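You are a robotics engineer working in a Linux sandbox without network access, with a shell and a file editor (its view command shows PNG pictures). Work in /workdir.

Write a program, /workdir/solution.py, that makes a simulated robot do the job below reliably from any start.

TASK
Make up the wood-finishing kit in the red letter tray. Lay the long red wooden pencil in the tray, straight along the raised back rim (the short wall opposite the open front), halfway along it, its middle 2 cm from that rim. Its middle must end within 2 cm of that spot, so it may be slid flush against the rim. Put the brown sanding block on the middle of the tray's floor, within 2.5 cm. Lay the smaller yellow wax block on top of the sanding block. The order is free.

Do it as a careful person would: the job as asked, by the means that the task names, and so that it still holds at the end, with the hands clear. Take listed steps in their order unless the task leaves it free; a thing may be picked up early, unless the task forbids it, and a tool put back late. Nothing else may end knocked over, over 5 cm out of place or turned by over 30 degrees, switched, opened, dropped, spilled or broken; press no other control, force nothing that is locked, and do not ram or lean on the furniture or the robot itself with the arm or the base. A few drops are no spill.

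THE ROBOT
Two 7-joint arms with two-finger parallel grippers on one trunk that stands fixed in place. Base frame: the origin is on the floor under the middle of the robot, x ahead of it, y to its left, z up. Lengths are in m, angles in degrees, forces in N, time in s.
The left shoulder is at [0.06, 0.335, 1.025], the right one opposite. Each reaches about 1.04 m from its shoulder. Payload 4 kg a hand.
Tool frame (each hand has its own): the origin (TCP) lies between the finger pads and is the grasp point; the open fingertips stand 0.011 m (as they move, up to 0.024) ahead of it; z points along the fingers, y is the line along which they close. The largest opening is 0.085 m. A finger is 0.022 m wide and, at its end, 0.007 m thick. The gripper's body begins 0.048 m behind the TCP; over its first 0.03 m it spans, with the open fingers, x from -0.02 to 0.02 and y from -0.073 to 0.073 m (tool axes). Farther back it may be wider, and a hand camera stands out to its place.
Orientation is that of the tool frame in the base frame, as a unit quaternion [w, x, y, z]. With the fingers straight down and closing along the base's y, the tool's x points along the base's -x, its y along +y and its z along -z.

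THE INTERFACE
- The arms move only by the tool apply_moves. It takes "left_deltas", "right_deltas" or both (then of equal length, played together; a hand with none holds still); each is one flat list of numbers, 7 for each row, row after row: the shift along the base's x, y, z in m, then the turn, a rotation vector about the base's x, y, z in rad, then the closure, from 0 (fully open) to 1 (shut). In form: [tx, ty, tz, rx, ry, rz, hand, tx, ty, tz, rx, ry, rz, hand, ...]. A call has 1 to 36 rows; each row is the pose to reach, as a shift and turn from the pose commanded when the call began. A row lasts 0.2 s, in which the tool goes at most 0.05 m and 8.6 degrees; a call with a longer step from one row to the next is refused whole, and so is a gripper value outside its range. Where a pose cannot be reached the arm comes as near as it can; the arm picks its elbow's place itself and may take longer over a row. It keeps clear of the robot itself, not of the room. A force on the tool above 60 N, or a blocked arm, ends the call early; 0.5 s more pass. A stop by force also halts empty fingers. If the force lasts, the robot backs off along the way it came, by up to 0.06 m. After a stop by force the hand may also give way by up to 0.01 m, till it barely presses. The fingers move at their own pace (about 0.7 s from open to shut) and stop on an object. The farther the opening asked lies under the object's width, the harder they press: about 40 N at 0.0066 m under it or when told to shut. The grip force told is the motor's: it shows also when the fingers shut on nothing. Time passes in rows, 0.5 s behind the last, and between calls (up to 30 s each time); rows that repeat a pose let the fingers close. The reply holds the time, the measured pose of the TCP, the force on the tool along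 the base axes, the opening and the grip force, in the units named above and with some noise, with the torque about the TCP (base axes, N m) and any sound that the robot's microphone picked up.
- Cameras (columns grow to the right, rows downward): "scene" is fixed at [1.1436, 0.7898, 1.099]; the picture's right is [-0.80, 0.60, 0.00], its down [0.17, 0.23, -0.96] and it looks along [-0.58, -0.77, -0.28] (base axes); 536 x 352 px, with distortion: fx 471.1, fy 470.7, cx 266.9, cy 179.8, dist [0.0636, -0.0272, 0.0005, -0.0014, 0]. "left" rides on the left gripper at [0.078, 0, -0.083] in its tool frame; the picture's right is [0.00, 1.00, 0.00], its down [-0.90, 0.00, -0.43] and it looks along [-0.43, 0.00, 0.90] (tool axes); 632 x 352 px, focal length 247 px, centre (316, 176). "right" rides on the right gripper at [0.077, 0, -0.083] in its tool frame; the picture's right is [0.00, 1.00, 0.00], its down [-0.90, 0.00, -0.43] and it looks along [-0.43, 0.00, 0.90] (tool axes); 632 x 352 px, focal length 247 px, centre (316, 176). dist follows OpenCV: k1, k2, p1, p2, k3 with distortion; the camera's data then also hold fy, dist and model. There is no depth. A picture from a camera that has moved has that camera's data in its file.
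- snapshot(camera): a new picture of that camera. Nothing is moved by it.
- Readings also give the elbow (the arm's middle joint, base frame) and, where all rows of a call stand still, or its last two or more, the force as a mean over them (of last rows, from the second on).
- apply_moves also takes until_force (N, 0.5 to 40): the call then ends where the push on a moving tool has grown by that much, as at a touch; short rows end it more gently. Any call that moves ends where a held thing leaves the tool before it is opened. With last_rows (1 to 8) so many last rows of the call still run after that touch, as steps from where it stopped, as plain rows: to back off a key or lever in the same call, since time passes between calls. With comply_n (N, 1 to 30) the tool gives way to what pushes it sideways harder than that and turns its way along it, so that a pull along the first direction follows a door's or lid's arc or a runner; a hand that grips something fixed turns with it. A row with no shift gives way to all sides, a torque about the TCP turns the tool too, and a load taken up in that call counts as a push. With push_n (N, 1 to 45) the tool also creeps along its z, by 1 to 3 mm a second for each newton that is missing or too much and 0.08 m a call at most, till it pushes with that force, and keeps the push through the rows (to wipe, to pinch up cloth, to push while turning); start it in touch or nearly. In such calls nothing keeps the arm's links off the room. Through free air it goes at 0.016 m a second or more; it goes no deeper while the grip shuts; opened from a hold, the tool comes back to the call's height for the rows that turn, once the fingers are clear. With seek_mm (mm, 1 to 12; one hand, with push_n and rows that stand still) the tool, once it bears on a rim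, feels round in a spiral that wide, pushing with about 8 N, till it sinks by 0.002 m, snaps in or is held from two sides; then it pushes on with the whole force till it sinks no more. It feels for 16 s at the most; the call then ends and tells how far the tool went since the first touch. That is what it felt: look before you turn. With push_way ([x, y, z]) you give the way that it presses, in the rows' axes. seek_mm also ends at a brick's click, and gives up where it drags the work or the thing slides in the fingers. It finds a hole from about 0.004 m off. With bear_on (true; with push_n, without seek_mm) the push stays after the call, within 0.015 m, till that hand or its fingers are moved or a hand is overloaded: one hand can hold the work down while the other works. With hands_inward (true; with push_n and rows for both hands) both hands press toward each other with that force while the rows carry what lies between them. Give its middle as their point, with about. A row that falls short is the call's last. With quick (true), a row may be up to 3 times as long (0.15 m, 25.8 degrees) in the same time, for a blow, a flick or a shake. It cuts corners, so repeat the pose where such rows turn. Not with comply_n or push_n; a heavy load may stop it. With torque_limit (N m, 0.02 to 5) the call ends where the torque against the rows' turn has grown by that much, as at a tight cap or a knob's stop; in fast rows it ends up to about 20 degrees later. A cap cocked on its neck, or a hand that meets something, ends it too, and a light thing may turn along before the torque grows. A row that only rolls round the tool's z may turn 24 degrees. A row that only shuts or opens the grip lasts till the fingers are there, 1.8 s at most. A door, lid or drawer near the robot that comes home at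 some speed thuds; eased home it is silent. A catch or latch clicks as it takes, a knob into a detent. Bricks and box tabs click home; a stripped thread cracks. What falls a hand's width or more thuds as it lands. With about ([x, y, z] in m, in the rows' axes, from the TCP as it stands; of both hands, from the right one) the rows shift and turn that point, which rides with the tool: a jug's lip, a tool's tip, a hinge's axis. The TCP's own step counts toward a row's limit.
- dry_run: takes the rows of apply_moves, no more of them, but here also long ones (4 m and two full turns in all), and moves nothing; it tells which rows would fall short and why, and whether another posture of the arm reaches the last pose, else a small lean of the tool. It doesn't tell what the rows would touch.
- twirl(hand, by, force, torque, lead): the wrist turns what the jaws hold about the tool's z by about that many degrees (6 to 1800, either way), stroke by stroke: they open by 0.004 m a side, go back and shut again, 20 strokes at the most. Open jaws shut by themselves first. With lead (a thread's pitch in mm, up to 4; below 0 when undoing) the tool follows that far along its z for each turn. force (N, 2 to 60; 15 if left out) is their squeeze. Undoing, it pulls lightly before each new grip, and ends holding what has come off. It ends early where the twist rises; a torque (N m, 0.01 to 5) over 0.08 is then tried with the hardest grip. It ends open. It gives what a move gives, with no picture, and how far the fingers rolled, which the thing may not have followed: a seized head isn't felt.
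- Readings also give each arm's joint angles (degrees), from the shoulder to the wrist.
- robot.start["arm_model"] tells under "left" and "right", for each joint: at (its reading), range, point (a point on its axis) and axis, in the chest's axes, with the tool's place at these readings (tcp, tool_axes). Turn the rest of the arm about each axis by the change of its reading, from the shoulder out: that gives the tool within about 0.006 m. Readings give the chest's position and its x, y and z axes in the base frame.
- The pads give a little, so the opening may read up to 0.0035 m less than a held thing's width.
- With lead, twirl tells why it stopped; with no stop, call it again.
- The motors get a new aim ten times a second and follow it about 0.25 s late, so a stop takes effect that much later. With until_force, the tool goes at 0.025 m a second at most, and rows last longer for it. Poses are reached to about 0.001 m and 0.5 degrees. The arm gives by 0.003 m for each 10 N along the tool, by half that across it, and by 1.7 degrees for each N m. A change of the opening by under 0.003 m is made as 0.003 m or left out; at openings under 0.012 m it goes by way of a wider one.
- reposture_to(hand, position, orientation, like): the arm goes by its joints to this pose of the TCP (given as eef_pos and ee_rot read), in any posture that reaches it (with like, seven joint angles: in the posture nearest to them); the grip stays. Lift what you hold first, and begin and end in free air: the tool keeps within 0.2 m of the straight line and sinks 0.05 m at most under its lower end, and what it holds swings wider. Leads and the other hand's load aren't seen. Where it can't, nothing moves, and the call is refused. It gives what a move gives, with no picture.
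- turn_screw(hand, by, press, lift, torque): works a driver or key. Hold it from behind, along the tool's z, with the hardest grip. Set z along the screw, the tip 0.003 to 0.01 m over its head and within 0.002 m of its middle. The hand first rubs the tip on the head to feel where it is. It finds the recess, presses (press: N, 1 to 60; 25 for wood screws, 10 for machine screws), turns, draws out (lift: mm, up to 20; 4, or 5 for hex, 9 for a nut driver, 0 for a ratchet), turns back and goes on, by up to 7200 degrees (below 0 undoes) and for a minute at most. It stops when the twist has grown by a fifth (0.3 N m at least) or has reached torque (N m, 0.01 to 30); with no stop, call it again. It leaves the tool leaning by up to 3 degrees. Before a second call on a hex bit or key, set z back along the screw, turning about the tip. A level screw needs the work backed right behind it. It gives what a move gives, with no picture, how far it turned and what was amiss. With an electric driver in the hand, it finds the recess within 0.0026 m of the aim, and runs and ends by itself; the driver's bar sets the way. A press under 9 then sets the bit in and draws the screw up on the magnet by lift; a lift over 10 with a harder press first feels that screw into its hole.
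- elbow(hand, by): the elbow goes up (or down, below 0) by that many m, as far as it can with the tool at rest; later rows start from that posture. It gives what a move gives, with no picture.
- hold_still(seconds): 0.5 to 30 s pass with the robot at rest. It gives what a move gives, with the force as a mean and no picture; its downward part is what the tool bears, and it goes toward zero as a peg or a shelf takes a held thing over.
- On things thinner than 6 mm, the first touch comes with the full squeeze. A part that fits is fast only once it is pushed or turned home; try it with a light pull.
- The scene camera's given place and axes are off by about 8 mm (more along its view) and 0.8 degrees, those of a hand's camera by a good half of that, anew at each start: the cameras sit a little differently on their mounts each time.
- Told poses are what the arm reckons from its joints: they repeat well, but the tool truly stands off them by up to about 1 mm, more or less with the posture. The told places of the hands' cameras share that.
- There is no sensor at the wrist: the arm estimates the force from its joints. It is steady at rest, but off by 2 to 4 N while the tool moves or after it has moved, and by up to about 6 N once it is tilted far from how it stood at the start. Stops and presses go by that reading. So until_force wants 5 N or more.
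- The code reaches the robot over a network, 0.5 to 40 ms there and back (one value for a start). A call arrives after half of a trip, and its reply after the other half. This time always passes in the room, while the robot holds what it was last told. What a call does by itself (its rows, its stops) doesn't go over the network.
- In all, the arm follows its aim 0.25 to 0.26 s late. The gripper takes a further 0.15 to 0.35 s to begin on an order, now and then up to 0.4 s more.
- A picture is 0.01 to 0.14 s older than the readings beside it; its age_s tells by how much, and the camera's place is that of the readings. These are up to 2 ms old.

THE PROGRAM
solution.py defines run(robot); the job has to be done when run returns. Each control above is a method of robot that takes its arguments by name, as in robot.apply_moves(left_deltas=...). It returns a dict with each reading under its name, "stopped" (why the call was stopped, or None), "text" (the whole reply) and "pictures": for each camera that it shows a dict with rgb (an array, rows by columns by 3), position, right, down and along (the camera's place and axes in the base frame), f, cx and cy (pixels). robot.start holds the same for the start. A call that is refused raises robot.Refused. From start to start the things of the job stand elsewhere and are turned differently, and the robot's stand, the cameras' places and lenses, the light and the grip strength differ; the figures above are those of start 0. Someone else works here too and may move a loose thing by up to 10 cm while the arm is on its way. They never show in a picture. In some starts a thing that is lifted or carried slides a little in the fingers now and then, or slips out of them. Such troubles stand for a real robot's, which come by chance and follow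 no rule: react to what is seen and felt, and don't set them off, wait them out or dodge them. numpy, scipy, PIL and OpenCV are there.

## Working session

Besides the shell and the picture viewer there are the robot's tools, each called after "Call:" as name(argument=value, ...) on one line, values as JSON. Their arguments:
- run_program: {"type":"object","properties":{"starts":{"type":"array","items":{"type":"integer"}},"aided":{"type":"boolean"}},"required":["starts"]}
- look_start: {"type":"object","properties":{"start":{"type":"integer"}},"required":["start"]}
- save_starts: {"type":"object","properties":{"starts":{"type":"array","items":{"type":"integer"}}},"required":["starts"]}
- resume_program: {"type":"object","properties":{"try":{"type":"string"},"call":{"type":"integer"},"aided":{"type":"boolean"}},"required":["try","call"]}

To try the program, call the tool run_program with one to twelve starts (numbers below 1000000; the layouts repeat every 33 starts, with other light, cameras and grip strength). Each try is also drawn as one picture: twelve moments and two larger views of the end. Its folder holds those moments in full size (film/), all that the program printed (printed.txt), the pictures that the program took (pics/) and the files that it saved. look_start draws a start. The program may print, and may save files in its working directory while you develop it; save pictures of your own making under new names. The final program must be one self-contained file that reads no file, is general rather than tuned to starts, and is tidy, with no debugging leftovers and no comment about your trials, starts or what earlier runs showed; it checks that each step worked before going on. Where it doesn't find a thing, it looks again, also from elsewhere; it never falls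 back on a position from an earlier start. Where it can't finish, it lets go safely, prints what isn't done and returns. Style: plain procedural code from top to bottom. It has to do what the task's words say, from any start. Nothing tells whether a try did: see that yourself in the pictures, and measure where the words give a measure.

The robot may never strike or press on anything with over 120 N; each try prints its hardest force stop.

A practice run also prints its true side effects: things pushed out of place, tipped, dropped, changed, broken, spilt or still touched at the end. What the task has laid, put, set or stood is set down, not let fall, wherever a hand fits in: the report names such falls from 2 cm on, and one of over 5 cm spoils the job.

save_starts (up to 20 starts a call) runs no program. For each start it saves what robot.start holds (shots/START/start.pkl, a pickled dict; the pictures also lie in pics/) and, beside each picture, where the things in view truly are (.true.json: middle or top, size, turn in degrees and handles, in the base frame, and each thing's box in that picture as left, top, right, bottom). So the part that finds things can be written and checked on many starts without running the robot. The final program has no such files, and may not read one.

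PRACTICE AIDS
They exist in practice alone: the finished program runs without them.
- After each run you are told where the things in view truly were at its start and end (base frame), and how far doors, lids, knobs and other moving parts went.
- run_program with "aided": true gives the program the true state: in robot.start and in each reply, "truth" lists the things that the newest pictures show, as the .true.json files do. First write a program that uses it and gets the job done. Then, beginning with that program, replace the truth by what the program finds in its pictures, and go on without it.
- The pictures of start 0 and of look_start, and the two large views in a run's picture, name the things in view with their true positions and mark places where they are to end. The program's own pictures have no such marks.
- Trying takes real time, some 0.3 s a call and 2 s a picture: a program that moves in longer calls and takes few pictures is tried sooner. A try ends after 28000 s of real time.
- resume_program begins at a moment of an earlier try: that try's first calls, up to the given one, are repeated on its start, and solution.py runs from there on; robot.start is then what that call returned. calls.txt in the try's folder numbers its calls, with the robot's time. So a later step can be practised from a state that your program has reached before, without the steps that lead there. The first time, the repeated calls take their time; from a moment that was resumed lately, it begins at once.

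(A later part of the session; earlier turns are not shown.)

Call:
run_program(starts=[230,300,301,302,303,304,305,306,307,308,309,310])

```text
start 230: the program ran to its end; ended at 225 s after 87 calls; force stops 0; side effects: none; picture: runs/028_start230/film.png
truly, at the start (base frame, m): pencil middle [0.632, 0.388, 0.744], turned -90.0 degrees; offcut tray top [0.71, -0.02, 0.744], turned -90.0 degrees; sanding block middle [0.715, -0.227, 0.755], turned -90.0 degrees; beeswax block middle [0.561, 0.378, 0.751], turned -119.0 degrees; letter tray middle [0.71, -0.02, 0.772], turned -90.0 degrees
truly, at the end (base frame, m): pencil middle [0.857, -0.021, 0.748], turned -90.0 degrees; offcut tray top [0.711, -0.02, 0.744], turned -90.0 degrees; sanding block middle [0.712, -0.021, 0.759], turned 180.0 degrees; beeswax block middle [0.711, -0.02, 0.785], turned -1.0 degrees; grey spacer middle [0.838, 0.183, 0.748], turned -90.0 degrees; letter tray middle [0.711, -0.02, 0.772], turned -90.0 degrees
truly, parts that move: amber laser shield slides from 0 (shut) to 165 (open) mm: 165 at the start, 165 to 165 on the way, 165 at the end
pencil: it slipped out of the fingers
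pencil: set down
sanding block: it no longer lies where it was seen
sanding block: set down
wax block: set down
The kit is made up.

start 300: the program ran to its end; ended at 129 s after 48 calls; force stops 0; side effects: none; picture: runs/028_start300/film.png
truly, at the start (base frame, m): pencil middle [0.569, 0.261, 0.744], turned -90.0 degrees; offcut tray top [0.71, -0.07, 0.744], turned -90.0 degrees; sanding block middle [0.594, -0.319, 0.755], turned -90.0 degrees; beeswax block middle [0.687, 0.218, 0.751], turned -67.0 degrees; letter tray middle [0.71, -0.07, 0.772], turned -90.0 degrees; grey spacer middle [0.838, 0.133, 0.748], turned -90.0 degrees
truly, at the end (base frame, m): pencil middle [0.857, -0.072, 0.748], turned -90.0 degrees; offcut tray top [0.711, -0.07, 0.744], turned -90.0 degrees; sanding block middle [0.709, -0.072, 0.759], turned 180.0 degrees; beeswax block middle [0.713, -0.074, 0.785], turned 1.0 degrees; grey spacer middle [0.838, 0.133, 0.748], turned -90.0 degrees; letter tray middle [0.711, -0.07, 0.772], turned -90.0 degrees
truly, parts that move: amber laser shield slides from 0 (shut) to 165 (open) mm: 165 at the start, 165 to 165 on the way, 165 at the end
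pencil: set down
sanding block: set down
wax block: set down
The kit is made up.

start 301: the program ran to its end; ended at 122 s after 48 calls; force stops 0; side effects: none; picture: runs/028_start301/film.png
truly, at the start (base frame, m): pencil middle [0.599, 0.292, 0.744], turned -90.0 degrees; offcut tray top [0.66, 0.03, 0.744], turned -90.0 degrees; sanding block middle [0.575, -0.254, 0.755], turned -90.0 degrees; beeswax block middle [0.528, 0.236, 0.751], turned -168.0 degrees; letter tray middle [0.66, 0.03, 0.772], turned -90.0 degrees; grey spacer middle [0.788, 0.233, 0.748], turned -90.0 degrees; metal card middle [0.819, 0.191, 0.743], turned -90.0 degrees
truly, at the end (base frame, m): pencil middle [0.806, 0.027, 0.748], turned -89.0 degrees; offcut tray top [0.66, 0.03, 0.744], turned -90.0 degrees; sanding block middle [0.659, 0.029, 0.759], turned 179.0 degrees; beeswax block middle [0.658, 0.029, 0.785], turned 179.0 degrees; grey spacer middle [0.788, 0.233, 0.748], turned -90.0 degrees; letter tray middle [0.66, 0.03, 0.772], turned -90.0 degrees
truly, parts that move: amber laser shield slides from 0 (shut) to 165 (open) mm: 165 at the start, 165 to 165 on the way, 165 at the end
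pencil: set down
sanding block: set down
wax block: set down
The kit is made up.

start 302: the program ran to its end; ended at 143 s after 55 calls; force stops 0; side effects: none; picture: runs/028_start302/film.png
truly, at the start (base frame, m): pencil middle [0.698, 0.325, 0.744], turned -90.0 degrees; offcut tray top [0.71, -0.07, 0.744], turned -90.0 degrees; sanding block middle [0.755, -0.359, 0.755], turned -90.0 degrees; beeswax block middle [0.59, 0.238, 0.751], turned -59.0 degrees; letter tray middle [0.71, -0.07, 0.772], turned -90.0 degrees
truly, at the end (base frame, m): pencil middle [0.856, -0.071, 0.748], turned -90.0 degrees; offcut tray top [0.711, -0.07, 0.744], turned -90.0 degrees; sanding block middle [0.71, -0.072, 0.759], turned 180.0 degrees; beeswax block middle [0.71, -0.072, 0.785], turned -1.0 degrees; grey spacer middle [0.838, 0.133, 0.748], turned -90.0 degrees; letter tray middle [0.711, -0.07, 0.772], turned -90.0 degrees
truly, parts that move: amber laser shield slides from 0 (shut) to 165 (open) mm: 165 at the start, 165 to 165 on the way, 165 at the end
pencil: set down
sanding block: set down
wax block: set down
The kit is made up.

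start 303: the program ran to its end; ended at 219 s after 88 calls; force stops 0; side effects: none; picture: runs/028_start303/film.png
truly, at the start (base frame, m): pencil middle [0.567, 0.325, 0.744], turned -90.0 degrees; offcut tray top [0.71, -0.02, 0.744], turned -90.0 degrees; sanding block middle [0.529, -0.288, 0.755], turned -90.0 degrees; beeswax block middle [0.743, 0.366, 0.751], turned 113.0 degrees; letter tray middle [0.71, -0.02, 0.772], turned -90.0 degrees; grey spacer middle [0.838, 0.183, 0.748], turned -90.0 degrees
truly, at the end (base frame, m): pencil middle [0.858, -0.022, 0.748], turned -91.0 degrees; offcut tray top [0.71, -0.02, 0.744], turned -90.0 degrees; sanding block middle [0.709, -0.019, 0.759], turned 180.0 degrees; beeswax block middle [0.71, -0.019, 0.785], turned 179.0 degrees; grey spacer middle [0.838, 0.183, 0.748], turned -90.0 degrees; letter tray middle [0.71, -0.02, 0.772], turned -90.0 degrees
truly, parts that move: amber laser shield slides from 0 (shut) to 165 (open) mm: 165 at the start, 165 to 165 on the way, 165 at the end
pencil: set down
sanding block: set down
wax block: it slipped out of the fingers
wax block: it slipped out of the fingers
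wax block: set down
The kit is made up.

start 304: the program ran to its end; ended at 149 s after 54 calls; force stops 0; side effects: none; picture: runs/028_start304/film.png
truly, at the start (base frame, m): pencil middle [0.609, 0.369, 0.744], turned -90.0 degrees; offcut tray top [0.71, -0.02, 0.744], turned -90.0 degrees; sanding block middle [0.761, -0.291, 0.755], turned -90.0 degrees; beeswax block middle [0.747, 0.22, 0.751], turned 104.0 degrees; letter tray middle [0.71, -0.02, 0.772], turned -90.0 degrees
truly, at the end (base frame, m): pencil middle [0.858, -0.018, 0.748], turned -90.0 degrees; offcut tray top [0.712, -0.021, 0.744], turned -90.0 degrees; sanding block middle [0.71, -0.02, 0.759], turned 180.0 degrees; beeswax block middle [0.708, -0.019, 0.785], turned -180.0 degrees; grey spacer middle [0.838, 0.184, 0.748], turned -90.0 degrees; letter tray middle [0.712, -0.021, 0.772], turned -90.0 degrees
truly, parts that move: amber laser shield slides from 0 (shut) to 165 (open) mm: 165 at the start, 165 to 165 on the way, 165 at the end
pencil: set down
sanding block: set down
wax block: set down
The kit is made up.

start 305: the program ran to its end; ended at 165 s after 66 calls; force stops 0; side effects: none; picture: runs/028_start305/film.png
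truly, at the start (base frame, m): pencil middle [0.629, 0.352, 0.744], turned -90.0 degrees; offcut tray top [0.66, -0.02, 0.744], turned -90.0 degrees; sanding block middle [0.587, -0.234, 0.755], turned -90.0 degrees; beeswax block middle [0.55, 0.331, 0.751], turned -118.0 degrees; letter tray middle [0.66, -0.02, 0.772], turned -90.0 degrees; grey spacer middle [0.788, 0.183, 0.748], turned -90.0 degrees; metal card middle [0.819, 0.141, 0.743], turned -90.0 degrees; grey spacer middle [0.847, 0.183, 0.748], turned -90.0 degrees
truly, at the end (base frame, m): pencil middle [0.805, -0.022, 0.748], turned -90.0 degrees; offcut tray top [0.661, -0.02, 0.744], turned -90.0 degrees; sanding block middle [0.66, -0.022, 0.759], turned 180.0 degrees; beeswax block middle [0.659, -0.02, 0.785], turned 0.0 degrees; grey spacer middle [0.788, 0.183, 0.748], turned -90.0 degrees; letter tray middle [0.661, -0.02, 0.772], turned -90.0 degrees
truly, parts that move: amber laser shield slides from 0 (shut) to 165 (open) mm: 165 at the start, 165 to 165 on the way, 165 at the end
pencil: set down
sanding block: it slipped out of the fingers
sanding block: set down
wax block: set down
The kit is made up.

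start 306: the program ran to its end; ended at 259 s after 98 calls; force stops 0; side effects: none; picture: runs/028_start306/film.png
truly, at the start (base frame, m): pencil middle [0.612, 0.411, 0.744], turned -90.0 degrees; offcut tray top [0.71, 0.03, 0.744], turned -90.0 degrees; sanding block middle [0.706, -0.168, 0.755], turned -90.0 degrees; beeswax block middle [0.711, 0.371, 0.751], turned -136.0 degrees; grey spacer middle [0.838, 0.233, 0.748], turned -90.0 degrees; letter tray middle [0.71, 0.03, 0.772], turned -90.0 degrees; metal card middle [0.869, 0.191, 0.743], turned -90.0 degrees; grey spacer middle [0.897, 0.233, 0.748], turned -90.0 degrees
truly, at the end (base frame, m): pencil middle [0.856, 0.027, 0.748], turned -90.0 degrees; offcut tray top [0.71, 0.03, 0.744], turned -90.0 degrees; sanding block middle [0.71, 0.028, 0.759], turned -180.0 degrees; beeswax block middle [0.711, 0.027, 0.785], turned 0.0 degrees; grey spacer middle [0.838, 0.233, 0.748], turned -90.0 degrees; letter tray middle [0.71, 0.03, 0.772], turned -90.0 degrees
truly, parts that move: amber laser shield slides from 0 (shut) to 165 (open) mm: 165 at the start, 165 to 165 on the way, 165 at the end
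pencil: it slipped out of the fingers
pencil: set down
sanding block: set down
wax block: it slipped out of the fingers
wax block: it no longer lies where it was seen
wax block: set down
The kit is made up.

start 307: the program ran to its end; ended at 124 s after 48 calls; force stops 0; side effects: none; picture: runs/028_start307/film.png
truly, at the start (base frame, m): pencil middle [0.674, 0.385, 0.744], turned -90.0 degrees; offcut tray top [0.71, 0.03, 0.744], turned -90.0 degrees; sanding block middle [0.623, -0.203, 0.755], turned -90.0 degrees; beeswax block middle [0.743, 0.444, 0.751], turned 77.0 degrees; letter tray middle [0.71, 0.03, 0.772], turned -90.0 degrees
truly, at the end (base frame, m): pencil middle [0.856, 0.026, 0.748], turned -91.0 degrees; offcut tray top [0.711, 0.03, 0.744], turned -90.0 degrees; sanding block middle [0.711, 0.028, 0.759], turned 180.0 degrees; beeswax block middle [0.71, 0.028, 0.785], turned -180.0 degrees; grey spacer middle [0.838, 0.233, 0.748], turned -90.0 degrees; letter tray middle [0.711, 0.03, 0.772], turned -90.0 degrees
truly, parts that move: amber laser shield slides from 0 (shut) to 165 (open) mm: 165 at the start, 165 to 165 on the way, 165 at the end
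pencil: set down
sanding block: set down
wax block: set down
The kit is made up.

start 308: the program ran to its end; ended at 277 s after 95 calls; force stops 0; side effects: none; picture: runs/028_start308/film.png
truly, at the start (base frame, m): pencil middle [0.633, 0.236, 0.744], turned -90.0 degrees; offcut tray top [0.735, -0.059, 0.744], turned 88.0 degrees; sanding block middle [0.829, -0.299, 0.755], turned -90.0 degrees; beeswax block middle [0.762, 0.385, 0.751], turned -126.0 degrees; letter tray middle [0.735, -0.059, 0.772], turned 88.0 degrees
truly, at the end (base frame, m): pencil middle [0.585, -0.055, 0.748], turned -93.0 degrees; offcut tray top [0.735, -0.059, 0.744], turned 88.0 degrees; sanding block middle [0.736, -0.061, 0.759], turned 178.0 degrees; beeswax block middle [0.736, -0.061, 0.785], turned -1.0 degrees; letter tray middle [0.735, -0.059, 0.772], turned 88.0 degrees
truly, parts that move: amber laser shield slides from 0 (shut) to 165 (open) mm: 165 at the start, 165 to 165 on the way, 165 at the end
pencil: set down
sanding block: set down
wax block: it no longer lies where it was seen
wax block: it slipped out of the fingers
wax block: it slipped out of the fingers
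wax block: set down
The kit is made up.

start 309: the program ran to its end; ended at 162 s after 61 calls; force stops 0; side effects: none; picture: runs/028_start309/film.png
truly, at the start (base frame, m): pencil middle [0.573, 0.349, 0.744], turned -90.0 degrees; offcut tray top [0.71, 0.03, 0.744], turned -90.0 degrees; sanding block middle [0.685, -0.241, 0.755], turned -90.0 degrees; beeswax block middle [0.74, 0.268, 0.751], turned 118.0 degrees; letter tray middle [0.71, 0.03, 0.772], turned -90.0 degrees; grey spacer middle [0.838, 0.233, 0.748], turned -90.0 degrees
truly, at the end (base frame, m): pencil middle [0.856, 0.028, 0.748], turned -91.0 degrees; offcut tray top [0.711, 0.03, 0.744], turned -90.0 degrees; sanding block middle [0.709, 0.028, 0.759], turned 180.0 degrees; beeswax block middle [0.709, 0.028, 0.785], turned -179.0 degrees; grey spacer middle [0.838, 0.233, 0.748], turned -90.0 degrees; letter tray middle [0.711, 0.03, 0.772], turned -90.0 degrees
truly, parts that move: amber laser shield slides from 0 (shut) to 165 (open) mm: 165 at the start, 165 to 165 on the way, 165 at the end
pencil: set down
sanding block: it no longer lies where it was seen
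sanding block: set down
wax block: set down
The kit is made up.

start 310: the program ran to its end; ended at 120 s after 48 calls; force stops 0; side effects: none; picture: runs/028_start310/film.png
truly, at the start (base frame, m): pencil middle [0.602, 0.231, 0.744], turned -90.0 degrees; offcut tray top [0.66, -0.02, 0.744], turned -90.0 degrees; sanding block middle [0.478, -0.316, 0.755], turned -90.0 degrees; beeswax block middle [0.51, 0.349, 0.751], turned 39.0 degrees; letter tray middle [0.66, -0.02, 0.772], turned -90.0 degrees; grey spacer middle [0.788, 0.184, 0.748], turned -90.0 degrees; metal card middle [0.819, 0.141, 0.743], turned -90.0 degrees; metal card middle [0.818, 0.14, 0.74], turned -90.0 degrees; grey spacer middle [0.847, 0.184, 0.748], turned -90.0 degrees
truly, at the end (base frame, m): pencil middle [0.807, -0.021, 0.748], turned -89.0 degrees; offcut tray top [0.661, -0.02, 0.744], turned -90.0 degrees; sanding block middle [0.661, -0.021, 0.759], turned 180.0 degrees; beeswax block middle [0.661, -0.02, 0.785], turned -1.0 degrees; grey spacer middle [0.788, 0.184, 0.748], turned -90.0 degrees; letter tray middle [0.661, -0.02, 0.772], turned -90.0 degrees
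truly, parts that move: amber laser shield slides from 0 (shut) to 165 (open) mm: 165 at the start, 165 to 165 on the way, 165 at the end
pencil: set down
sanding block: set down
wax block: set down
The kit is made up.
```

Call:
run_program(starts=[311,312,313,314,315,316,317,318,319,320,321,322])

```text
start 311: the program ran to its end; ended at 142 s after 54 calls; force stops 0; side effects: none; picture: runs/029_start311/film.png
truly, at the start (base frame, m): pencil middle [0.581, 0.3, 0.744], turned -90.0 degrees; offcut tray top [0.71, -0.07, 0.744], turned -90.0 degrees; sanding block middle [0.613, -0.287, 0.755], turned -90.0 degrees; beeswax block middle [0.715, 0.302, 0.751], turned 57.0 degrees; letter tray middle [0.71, -0.07, 0.772], turned -90.0 degrees
truly, at the end (base frame, m): pencil middle [0.859, -0.07, 0.748], turned -90.0 degrees; offcut tray top [0.711, -0.07, 0.744], turned -90.0 degrees; sanding block middle [0.709, -0.071, 0.759], turned 180.0 degrees; beeswax block middle [0.709, -0.07, 0.785], turned 0.0 degrees; grey spacer middle [0.838, 0.133, 0.748], turned -90.0 degrees; letter tray middle [0.711, -0.07, 0.772], turned -90.0 degrees
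truly, parts that move: amber laser shield slides from 0 (shut) to 165 (open) mm: 165 at the start, 165 to 165 on the way, 165 at the end
pencil: set down
sanding block: set down
wax block: set down
The kit is made up.

start 312: the program ran to its end; ended at 169 s after 60 calls; force stops 0; side effects: none; picture: runs/029_start312/film.png
truly, at the start (base frame, m): pencil middle [0.666, 0.354, 0.744], turned -90.0 degrees; offcut tray top [0.76, -0.02, 0.744], turned -90.0 degrees; sanding block middle [0.639, -0.314, 0.755], turned -90.0 degrees; beeswax block middle [0.763, 0.392, 0.751], turned -131.0 degrees; letter tray middle [0.76, -0.02, 0.772], turned -90.0 degrees
truly, at the end (base frame, m): pencil middle [0.906, -0.021, 0.748], turned -91.0 degrees; offcut tray top [0.761, -0.02, 0.744], turned -90.0 degrees; sanding block middle [0.76, -0.021, 0.759], turned 180.0 degrees; beeswax block middle [0.761, -0.02, 0.785], turned 180.0 degrees; grey spacer middle [0.888, 0.183, 0.748], turned -90.0 degrees; letter tray middle [0.761, -0.02, 0.772], turned -90.0 degrees
truly, parts that move: amber laser shield slides from 0 (shut) to 165 (open) mm: 165 at the start, 165 to 165 on the way, 165 at the end
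pencil: set down
sanding block: set down
wax block: set down
The kit is made up.

start 313: the program ran to its end; ended at 159 s after 61 calls; force stops 0; side effects: none; picture: runs/029_start313/film.png
truly, at the start (base frame, m): pencil middle [0.604, 0.373, 0.744], turned -90.0 degrees; offcut tray top [0.71, -0.02, 0.744], turned -90.0 degrees; sanding block middle [0.569, -0.313, 0.755], turned -90.0 degrees; beeswax block middle [0.63, 0.227, 0.751], turned 81.0 degrees
truly, at the end (base frame, m): pencil middle [0.857, -0.023, 0.748], turned -91.0 degrees; offcut tray top [0.711, -0.021, 0.744], turned -90.0 degrees; sanding block middle [0.711, -0.022, 0.759], turned -180.0 degrees; beeswax block middle [0.711, -0.022, 0.785], turned -180.0 degrees; grey spacer middle [0.838, 0.183, 0.748], turned -90.0 degrees; letter tray middle [0.711, -0.021, 0.772], turned -90.0 degrees
pencil: set down
sanding block: it no longer lies where it was seen
sanding block: set down
wax block: set down
The kit is made up.

start 314: the program ran to its end; ended at 192 s after 71 calls; force stops 0; side effects: sanding block on the floor; picture: runs/029_start314/film.png
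truly, at the start (base frame, m): pencil middle [0.738, 0.25, 0.744], turned -90.0 degrees; offcut tray top [0.76, -0.02, 0.744], turned -90.0 degrees; sanding block middle [0.634, -0.314, 0.755], turned -90.0 degrees; beeswax block middle [0.689, 0.408, 0.751], turned 14.0 degrees
truly, at the end (base frame, m): pencil middle [0.911, -0.02, 0.748], turned -91.0 degrees; offcut tray top [0.761, -0.02, 0.744], turned -90.0 degrees; sanding block middle [0.411, -0.278, 0.015], turned -160.0 degrees; beeswax block middle [0.689, 0.408, 0.751], turned 14.0 degrees; grey spacer middle [0.888, 0.183, 0.748], turned -90.0 degrees; letter tray middle [0.761, -0.02, 0.772], turned -90.0 degrees
truly, parts that move: amber laser shield slides from 0 (shut) to 165 (open) mm: 165 at the start, 165 to 165 on the way, 165 at the end; laser stop button slides from 0 (shut) to 5 (open) mm: 0 at the start, 0 to 0 on the way, 0 at the end
pencil: it slipped out of the fingers
pencil: set down
sanding block: it slipped out of the fingers
Not in place: sanding block, wax block

start 315: the program ran to its end; ended at 229 s after 81 calls; force stops 0; side effects: none; picture: runs/029_start315/film.png
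truly, at the start (base frame, m): pencil middle [0.582, 0.345, 0.744], turned -90.0 degrees; offcut tray top [0.71, -0.02, 0.744], turned -90.0 degrees; sanding block middle [0.529, -0.218, 0.755], turned -90.0 degrees; beeswax block middle [0.666, 0.313, 0.751], turned -163.0 degrees; letter tray middle [0.71, -0.02, 0.772], turned -90.0 degrees
truly, at the end (base frame, m): pencil middle [0.854, -0.019, 0.748], turned -90.0 degrees; offcut tray top [0.71, -0.02, 0.744], turned -90.0 degrees; sanding block middle [0.708, -0.019, 0.759], turned 180.0 degrees; beeswax block middle [0.69, 0.107, 0.816], turned -173.0 degrees; grey spacer middle [0.838, 0.184, 0.748], turned -90.0 degrees; letter tray middle [0.71, -0.02, 0.772], turned -90.0 degrees
truly, parts that move: amber laser shield slides from 0 (shut) to 165 (open) mm: 165 at the start, 165 to 165 on the way, 165 at the end
pencil: set down
sanding block: set down
wax block: it slipped out of the fingers
wax block: it slipped out of the fingers
Not in place: wax block

start 316: the program ran to its end; ended at 122 s after 48 calls; force stops 0; side effects: none; picture: runs/029_start316/film.png
truly, at the start (base frame, m): pencil middle [0.625, 0.302, 0.744], turned -90.0 degrees; offcut tray top [0.76, -0.02, 0.744], turned -90.0 degrees; sanding block middle [0.759, -0.284, 0.755], turned -90.0 degrees; beeswax block middle [0.792, 0.377, 0.751], turned -49.0 degrees; letter tray middle [0.76, -0.02, 0.772], turned -90.0 degrees
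truly, at the end (base frame, m): pencil middle [0.903, -0.02, 0.748], turned -91.0 degrees; offcut tray top [0.761, -0.02, 0.744], turned -90.0 degrees; sanding block middle [0.76, -0.021, 0.759], turned 180.0 degrees; beeswax block middle [0.759, -0.021, 0.785], turned 0.0 degrees; grey spacer middle [0.888, 0.184, 0.748], turned -90.0 degrees; letter tray middle [0.761, -0.02, 0.772], turned -90.0 degrees
truly, parts that move: amber laser shield slides from 0 (shut) to 165 (open) mm: 165 at the start, 165 to 165 on the way, 165 at the end
pencil: set down
sanding block: set down
wax block: set down
The kit is made up.

start 317: the program ran to its end; ended at 159 s after 61 calls; force stops 0; side effects: none; picture: runs/029_start317/film.png
truly, at the start (base frame, m): pencil middle [0.676, 0.364, 0.744], turned -90.0 degrees; offcut tray top [0.71, -0.02, 0.744], turned -90.0 degrees; sanding block middle [0.586, -0.309, 0.755], turned -90.0 degrees; beeswax block middle [0.647, 0.183, 0.751], turned -9.0 degrees; letter tray middle [0.71, -0.02, 0.772], turned -90.0 degrees
truly, at the end (base frame, m): pencil middle [0.857, -0.024, 0.748], turned -91.0 degrees; offcut tray top [0.711, -0.02, 0.744], turned -90.0 degrees; sanding block middle [0.711, -0.024, 0.759], turned 180.0 degrees; beeswax block middle [0.713, -0.025, 0.785], turned -1.0 degrees; grey spacer middle [0.838, 0.183, 0.748], turned -90.0 degrees; letter tray middle [0.711, -0.02, 0.772], turned -90.0 degrees
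truly, parts that move: amber laser shield slides from 0 (shut) to 165 (open) mm: 165 at the start, 165 to 165 on the way, 165 at the end; laser stop button slides from 0 (shut) to 5 (open) mm: 0 at the start, 0 to 0 on the way, 0 at the end
pencil: set down
sanding block: set down
wax block: it no longer lies where it was seen
wax block: set down
The kit is made up.

start 318: the program ran to its end; ended at 170 s after 61 calls; force stops 0; side effects: none; picture: runs/029_start318/film.png
truly, at the start (base frame, m): pencil middle [0.737, 0.338, 0.744], turned -90.0 degrees; offcut tray top [0.76, -0.02, 0.744], turned -90.0 degrees; sanding block middle [0.771, -0.277, 0.755], turned -90.0 degrees; beeswax block middle [0.606, 0.253, 0.751], turned -63.0 degrees; letter tray middle [0.76, -0.02, 0.772], turned -90.0 degrees
truly, at the end (base frame, m): pencil middle [0.907, -0.021, 0.748], turned -91.0 degrees; offcut tray top [0.761, -0.02, 0.744], turned -90.0 degrees; sanding block middle [0.761, -0.021, 0.759], turned 180.0 degrees; beeswax block middle [0.76, -0.021, 0.785], turned 0.0 degrees; grey spacer middle [0.888, 0.183, 0.748], turned -90.0 degrees; letter tray middle [0.761, -0.02, 0.772], turned -90.0 degrees
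pencil: set down
sanding block: set down
wax block: it no longer lies where it was seen
wax block: set down
The kit is made up.

start 319: the program ran to its end; ended at 215 s after 84 calls; force stops 0; side effects: none; picture: runs/029_start319/film.png
truly, at the start (base frame, m): pencil middle [0.648, 0.335, 0.744], turned -90.0 degrees; offcut tray top [0.76, -0.02, 0.744], turned -90.0 degrees; sanding block middle [0.645, -0.274, 0.755], turned -90.0 degrees; beeswax block middle [0.807, 0.42, 0.751], turned -128.0 degrees
truly, at the end (base frame, m): pencil middle [0.91, -0.021, 0.748], turned -90.0 degrees; offcut tray top [0.761, -0.02, 0.744], turned -90.0 degrees; sanding block middle [0.763, -0.021, 0.759], turned 180.0 degrees; beeswax block middle [0.761, -0.021, 0.785], turned -180.0 degrees; grey spacer middle [0.888, 0.184, 0.748], turned -90.0 degrees; letter tray middle [0.761, -0.02, 0.772], turned -90.0 degrees
truly, parts that move: amber laser shield slides from 0 (shut) to 165 (open) mm: 165 at the start, 165 to 165 on the way, 165 at the end
pencil: set down
sanding block: it no longer lies where it was seen
sanding block: set down
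wax block: it slipped out of the fingers
wax block: set down
The kit is made up.

start 320: the program ran to its end; ended at 122 s after 48 calls; force stops 0; side effects: none; picture: runs/029_start320/film.png
truly, at the start (base frame, m): pencil middle [0.606, 0.381, 0.744], turned -90.0 degrees; offcut tray top [0.66, -0.02, 0.744], turned -90.0 degrees; sanding block middle [0.652, -0.304, 0.755], turned -90.0 degrees; beeswax block middle [0.67, 0.156, 0.751], turned 174.0 degrees; letter tray middle [0.66, -0.02, 0.772], turned -90.0 degrees
truly, at the end (base frame, m): pencil middle [0.809, -0.023, 0.748], turned -91.0 degrees; offcut tray top [0.661, -0.02, 0.744], turned -90.0 degrees; sanding block middle [0.661, -0.021, 0.759], turned 180.0 degrees; beeswax block middle [0.66, -0.022, 0.785], turned 180.0 degrees; grey spacer middle [0.788, 0.183, 0.748], turned -90.0 degrees; letter tray middle [0.661, -0.02, 0.772], turned -90.0 degrees
truly, parts that move: amber laser shield slides from 0 (shut) to 165 (open) mm: 165 at the start, 165 to 165 on the way, 165 at the end; laser stop button slides from 0 (shut) to 5 (open) mm: 0 at the start, 0 to 0 on the way, 0 at the end
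pencil: set down
sanding block: set down
wax block: set down
The kit is made up.

start 321: the program ran to its end; ended at 143 s after 54 calls; force stops 0; side effects: none; picture: runs/029_start321/film.png
truly, at the start (base frame, m): pencil middle [0.605, 0.368, 0.744], turned -90.0 degrees; offcut tray top [0.66, -0.02, 0.744], turned -90.0 degrees; sanding block middle [0.532, -0.299, 0.755], turned -90.0 degrees; beeswax block middle [0.677, 0.306, 0.751], turned -7.0 degrees; grey spacer middle [0.788, 0.183, 0.748], turned -90.0 degrees; letter tray middle [0.66, -0.02, 0.772], turned -90.0 degrees
truly, at the end (base frame, m): pencil middle [0.806, -0.021, 0.748], turned -91.0 degrees; offcut tray top [0.66, -0.02, 0.744], turned -90.0 degrees; sanding block middle [0.66, -0.021, 0.759], turned 180.0 degrees; beeswax block middle [0.657, -0.021, 0.785], turned 0.0 degrees; grey spacer middle [0.788, 0.183, 0.748], turned -90.0 degrees; letter tray middle [0.66, -0.02, 0.772], turned -90.0 degrees
truly, parts that move: amber laser shield slides from 0 (shut) to 165 (open) mm: 165 at the start, 165 to 165 on the way, 165 at the end
pencil: set down
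sanding block: set down
wax block: set down
The kit is made up.

start 322: the program ran to its end; ended at 275 s after 102 calls; force stops 0; side effects: none; picture: runs/029_start322/film.png
truly, at the start (base frame, m): pencil middle [0.57, 0.263, 0.744], turned -90.0 degrees; offcut tray top [0.66, -0.02, 0.744], turned -90.0 degrees; sanding block middle [0.597, -0.261, 0.755], turned -90.0 degrees; beeswax block middle [0.635, 0.318, 0.751], turned -10.0 degrees; grey spacer middle [0.788, 0.183, 0.748], turned -90.0 degrees; letter tray middle [0.66, -0.02, 0.772], turned -90.0 degrees; metal card middle [0.819, 0.141, 0.743], turned -90.0 degrees; grey spacer middle [0.847, 0.183, 0.748], turned -90.0 degrees
truly, at the end (base frame, m): pencil middle [0.806, -0.022, 0.748], turned -90.0 degrees; offcut tray top [0.66, -0.02, 0.744], turned -90.0 degrees; sanding block middle [0.659, -0.022, 0.759], turned -180.0 degrees; beeswax block middle [0.659, -0.023, 0.785], turned 0.0 degrees; grey spacer middle [0.788, 0.183, 0.748], turned -90.0 degrees; letter tray middle [0.66, -0.02, 0.772], turned -90.0 degrees
truly, parts that move: amber laser shield slides from 0 (shut) to 165 (open) mm: 165 at the start, 165 to 165 on the way, 165 at the end
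pencil: it slipped out of the fingers
pencil: set down
sanding block: it slipped out of the fingers
sanding block: set down
wax block: set down
The kit is made up.
```

Call:
run_program(starts=[323,324,325,326,327,328,329,330,331,332])

```text
start 323: the program ran to its end; ended at 299 s after 116 calls; force stops 0; side effects: none; picture: runs/030_start323/film.png
truly, at the start (base frame, m): pencil middle [0.623, 0.442, 0.744], turned -90.0 degrees; offcut tray top [0.71, 0.03, 0.744], turned -90.0 degrees; sanding block middle [0.733, -0.166, 0.755], turned -90.0 degrees; beeswax block middle [0.579, 0.289, 0.751], turned 61.0 degrees; letter tray middle [0.71, 0.03, 0.772], turned -90.0 degrees
truly, at the end (base frame, m): pencil middle [0.866, 0.011, 0.748], turned -87.0 degrees; offcut tray top [0.716, 0.001, 0.744], turned -86.0 degrees; sanding block middle [0.716, 0.0, 0.759], turned -176.0 degrees; beeswax block middle [0.719, 0.002, 0.785], turned -176.0 degrees; grey spacer middle [0.838, 0.234, 0.748], turned -90.0 degrees; letter tray middle [0.716, 0.001, 0.772], turned -86.0 degrees
truly, parts that move: amber laser shield slides from 0 (shut) to 165 (open) mm: 165 at the start, 165 to 165 on the way, 165 at the end
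pencil: it slipped out of the fingers
pencil: set down
pencil: can't be grasped where it lies; could not slide it
pencil: can't be grasped where it lies; could not slide it
pencil: it slipped out of the fingers
pencil: set down
sanding block: set down
wax block: set down
The kit is made up.

start 324: the program ran to its end; ended at 297 s after 112 calls; force stops 0; side effects: none; picture: runs/030_start324/film.png
truly, at the start (base frame, m): pencil middle [0.657, 0.208, 0.744], turned -90.0 degrees; offcut tray top [0.76, -0.07, 0.744], turned -90.0 degrees; sanding block middle [0.613, -0.287, 0.755], turned -90.0 degrees; beeswax block middle [0.746, 0.358, 0.751], turned 25.0 degrees
truly, at the end (base frame, m): pencil middle [0.908, -0.073, 0.748], turned -91.0 degrees; offcut tray top [0.761, -0.07, 0.744], turned -90.0 degrees; sanding block middle [0.763, -0.072, 0.759], turned -180.0 degrees; beeswax block middle [0.762, -0.072, 0.785], turned 0.0 degrees; grey spacer middle [0.888, 0.134, 0.748], turned -90.0 degrees; letter tray middle [0.761, -0.07, 0.772], turned -90.0 degrees
pencil: set down
sanding block: it slipped out of the fingers
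sanding block: set down
wax block: it slipped out of the fingers
wax block: it slipped out of the fingers
wax block: it no longer lies where it was seen
wax block: set down
The kit is made up.

start 325: the program ran to its end; ended at 182 s after 74 calls; force stops 0; side effects: none; picture: runs/030_start325/film.png
truly, at the start (base frame, m): pencil middle [0.596, 0.266, 0.744], turned -90.0 degrees; offcut tray top [0.71, 0.03, 0.744], turned -90.0 degrees; sanding block middle [0.669, -0.193, 0.755], turned -90.0 degrees; beeswax block middle [0.77, 0.221, 0.751], turned -118.0 degrees; letter tray middle [0.71, 0.03, 0.772], turned -90.0 degrees; grey spacer middle [0.838, 0.234, 0.748], turned -90.0 degrees
truly, at the end (base frame, m): pencil middle [0.857, 0.031, 0.748], turned -90.0 degrees; offcut tray top [0.71, 0.03, 0.744], turned -90.0 degrees; sanding block middle [0.71, 0.03, 0.759], turned 180.0 degrees; beeswax block middle [0.709, 0.031, 0.785], turned 180.0 degrees; grey spacer middle [0.838, 0.234, 0.748], turned -90.0 degrees; letter tray middle [0.71, 0.03, 0.772], turned -90.0 degrees
pencil: it slipped out of the fingers
pencil: set down
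sanding block: set down
wax block: set down
The kit is made up.

start 326: the program ran to its end; ended at 120 s after 48 calls; force stops 0; side effects: none; picture: runs/030_start326/film.png
truly, at the start (base frame, m): pencil middle [0.566, 0.342, 0.744], turned -90.0 degrees; offcut tray top [0.66, -0.02, 0.744], turned -90.0 degrees; sanding block middle [0.482, -0.232, 0.755], turned -90.0 degrees; beeswax block middle [0.642, 0.357, 0.751], turned 92.0 degrees; letter tray middle [0.66, -0.02, 0.772], turned -90.0 degrees
truly, at the end (base frame, m): pencil middle [0.806, -0.024, 0.748], turned -89.0 degrees; offcut tray top [0.661, -0.02, 0.744], turned -90.0 degrees; sanding block middle [0.662, -0.021, 0.759], turned 180.0 degrees; beeswax block middle [0.662, -0.02, 0.785], turned 179.0 degrees; grey spacer middle [0.788, 0.183, 0.748], turned -90.0 degrees; letter tray middle [0.661, -0.02, 0.772], turned -90.0 degrees
truly, parts that move: amber laser shield slides from 0 (shut) to 165 (open) mm: 165 at the start, 165 to 165 on the way, 165 at the end
pencil: set down
sanding block: set down
wax block: set down
The kit is made up.

start 327: the program ran to its end; ended at 170 s after 67 calls; force stops 0; side effects: none; picture: runs/030_start327/film.png
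truly, at the start (base frame, m): pencil middle [0.64, 0.269, 0.744], turned -90.0 degrees; offcut tray top [0.71, -0.07, 0.744], turned -90.0 degrees; sanding block middle [0.723, -0.329, 0.755], turned -90.0 degrees; beeswax block middle [0.719, 0.31, 0.751], turned -83.0 degrees; letter tray middle [0.71, -0.07, 0.772], turned -90.0 degrees; grey spacer middle [0.838, 0.133, 0.748], turned -90.0 degrees
truly, at the end (base frame, m): pencil middle [0.86, -0.073, 0.748], turned -90.0 degrees; offcut tray top [0.711, -0.071, 0.744], turned -90.0 degrees; sanding block middle [0.711, -0.072, 0.759], turned 180.0 degrees; beeswax block middle [0.71, -0.073, 0.785], turned -3.0 degrees; grey spacer middle [0.838, 0.133, 0.748], turned -90.0 degrees; letter tray middle [0.711, -0.071, 0.772], turned -90.0 degrees
truly, parts that move: amber laser shield slides from 0 (shut) to 165 (open) mm: 165 at the start, 165 to 165 on the way, 165 at the end; laser power switch turns from -12 (shut) to 12 (open) degrees: 12 at the start, 12 to 12 on the way, 12 at the end; material dial turns from -50 (shut) to 50 (open) degrees: -50 at the start, -50 to -50 on the way, -50 at the end; outline button slides from 0 (shut) to 3 (open) mm: -0 at the start, -0 to -0 on the way, -0 at the end; start button slides from 0 (shut) to 3 (open) mm: -0 at the start, -0 to -0 on the way, -0 at the end
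pencil: set down
sanding block: it no longer lies where it was seen
sanding block: set down
wax block: set down
The kit is made up.

start 328: the program ran to its end; ended at 290 s after 115 calls; force stops 0; side effects: none; picture: runs/030_start328/film.png
truly, at the start (base frame, m): pencil middle [0.561, 0.285, 0.744], turned -90.0 degrees; offcut tray top [0.71, -0.02, 0.744], turned -90.0 degrees; sanding block middle [0.618, -0.222, 0.755], turned -90.0 degrees; beeswax block middle [0.654, 0.175, 0.751], turned 139.0 degrees; grey spacer middle [0.838, 0.183, 0.748], turned -90.0 degrees; letter tray middle [0.71, -0.02, 0.772], turned -90.0 degrees
truly, at the end (base frame, m): pencil middle [0.856, -0.018, 0.748], turned -89.0 degrees; offcut tray top [0.711, -0.02, 0.744], turned -90.0 degrees; sanding block middle [0.71, -0.02, 0.759], turned -180.0 degrees; beeswax block middle [0.709, -0.02, 0.785], turned 180.0 degrees; grey spacer middle [0.838, 0.183, 0.748], turned -90.0 degrees; letter tray middle [0.711, -0.02, 0.772], turned -90.0 degrees
pencil: it slipped out of the fingers
pencil: set down
sanding block: it no longer lies where it was seen
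sanding block: set down
wax block: it slipped out of the fingers
wax block: it slipped out of the fingers
wax block: set down
The kit is made up.

start 329: the program ran to its end; ended at 161 s after 61 calls; force stops 0; side effects: none; picture: runs/030_start329/film.png
truly, at the start (base frame, m): pencil middle [0.632, 0.388, 0.744], turned -90.0 degrees; offcut tray top [0.71, -0.02, 0.744], turned -90.0 degrees; sanding block middle [0.715, -0.227, 0.755], turned -90.0 degrees; beeswax block middle [0.561, 0.378, 0.751], turned -119.0 degrees; letter tray middle [0.71, -0.02, 0.772], turned -90.0 degrees
truly, at the end (base frame, m): pencil middle [0.857, -0.026, 0.748], turned -91.0 degrees; offcut tray top [0.711, -0.02, 0.744], turned -90.0 degrees; sanding block middle [0.709, -0.023, 0.759], turned 180.0 degrees; beeswax block middle [0.711, -0.024, 0.785], turned 0.0 degrees; grey spacer middle [0.838, 0.184, 0.748], turned -90.0 degrees; letter tray middle [0.711, -0.02, 0.772], turned -90.0 degrees
pencil: set down
sanding block: it no longer lies where it was seen
sanding block: set down
wax block: set down
The kit is made up.

start 330: the program ran to its end; ended at 159 s after 65 calls; force stops 0; side effects: none; picture: runs/030_start330/film.png
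truly, at the start (base frame, m): pencil middle [0.674, 0.382, 0.744], turned -90.0 degrees; offcut tray top [0.76, 0.03, 0.744], turned -90.0 degrees; sanding block middle [0.756, -0.217, 0.755], turned -90.0 degrees; beeswax block middle [0.811, 0.281, 0.751], turned -141.0 degrees; letter tray middle [0.76, 0.03, 0.772], turned -90.0 degrees
truly, at the end (base frame, m): pencil middle [0.907, 0.028, 0.748], turned -91.0 degrees; offcut tray top [0.761, 0.03, 0.744], turned -90.0 degrees; sanding block middle [0.76, 0.031, 0.759], turned -180.0 degrees; beeswax block middle [0.758, 0.031, 0.785], turned 180.0 degrees; grey spacer middle [0.888, 0.233, 0.748], turned -90.0 degrees; letter tray middle [0.761, 0.03, 0.772], turned -90.0 degrees
truly, parts that move: amber laser shield slides from 0 (shut) to 165 (open) mm: 165 at the start, 165 to 165 on the way, 165 at the end; laser stop button slides from 0 (shut) to 5 (open) mm: 0 at the start, 0 to 0 on the way, 0 at the end
pencil: set down
sanding block: set down
wax block: it slipped out of the fingers
wax block: set down
The kit is made up.

start 331: the program ran to its end; ended at 133 s after 53 calls; force stops 0; side effects: none; picture: runs/030_start331/film.png
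truly, at the start (base frame, m): pencil middle [0.51, 0.206, 0.744], turned -90.0 degrees; offcut tray top [0.66, -0.02, 0.744], turned -90.0 degrees; sanding block middle [0.539, -0.247, 0.755], turned -90.0 degrees; beeswax block middle [0.681, 0.308, 0.751], turned -42.0 degrees; letter tray middle [0.66, -0.02, 0.772], turned -90.0 degrees; grey spacer middle [0.788, 0.183, 0.748], turned -90.0 degrees
truly, at the end (base frame, m): pencil middle [0.807, -0.02, 0.748], turned -90.0 degrees; offcut tray top [0.66, -0.02, 0.744], turned -90.0 degrees; sanding block middle [0.661, -0.021, 0.759], turned 180.0 degrees; beeswax block middle [0.662, -0.019, 0.785], turned 0.0 degrees; grey spacer middle [0.788, 0.183, 0.748], turned -90.0 degrees; letter tray middle [0.66, -0.02, 0.772], turned -90.0 degrees
truly, parts that move: amber laser shield slides from 0 (shut) to 165 (open) mm: 165 at the start, 165 to 165 on the way, 165 at the end
pencil: set down
sanding block: set down
wax block: set down
The kit is made up.

start 332: the program ran to its end; ended at 125 s after 48 calls; force stops 0; side effects: none; picture: runs/030_start332/film.png
truly, at the start (base frame, m): pencil middle [0.638, 0.365, 0.744], turned -90.0 degrees; offcut tray top [0.76, -0.02, 0.744], turned -90.0 degrees; sanding block middle [0.577, -0.273, 0.755], turned -90.0 degrees; beeswax block middle [0.721, 0.17, 0.751], turned -94.0 degrees
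truly, at the end (base frame, m): pencil middle [0.904, -0.023, 0.748], turned -91.0 degrees; offcut tray top [0.76, -0.02, 0.744], turned -90.0 degrees; sanding block middle [0.76, -0.021, 0.759], turned -180.0 degrees; beeswax block middle [0.761, -0.021, 0.785], turned -1.0 degrees; grey spacer middle [0.888, 0.183, 0.748], turned -90.0 degrees; letter tray middle [0.76, -0.02, 0.772], turned -90.0 degrees
truly, parts that move: amber laser shield slides from 0 (shut) to 165 (open) mm: 165 at the start, 165 to 165 on the way, 165 at the end; laser stop button slides from 0 (shut) to 5 (open) mm: 0 at the start, 0 to 0 on the way, 0 at the end
pencil: set down
sanding block: set down
wax block: set down
The kit is made up.
```

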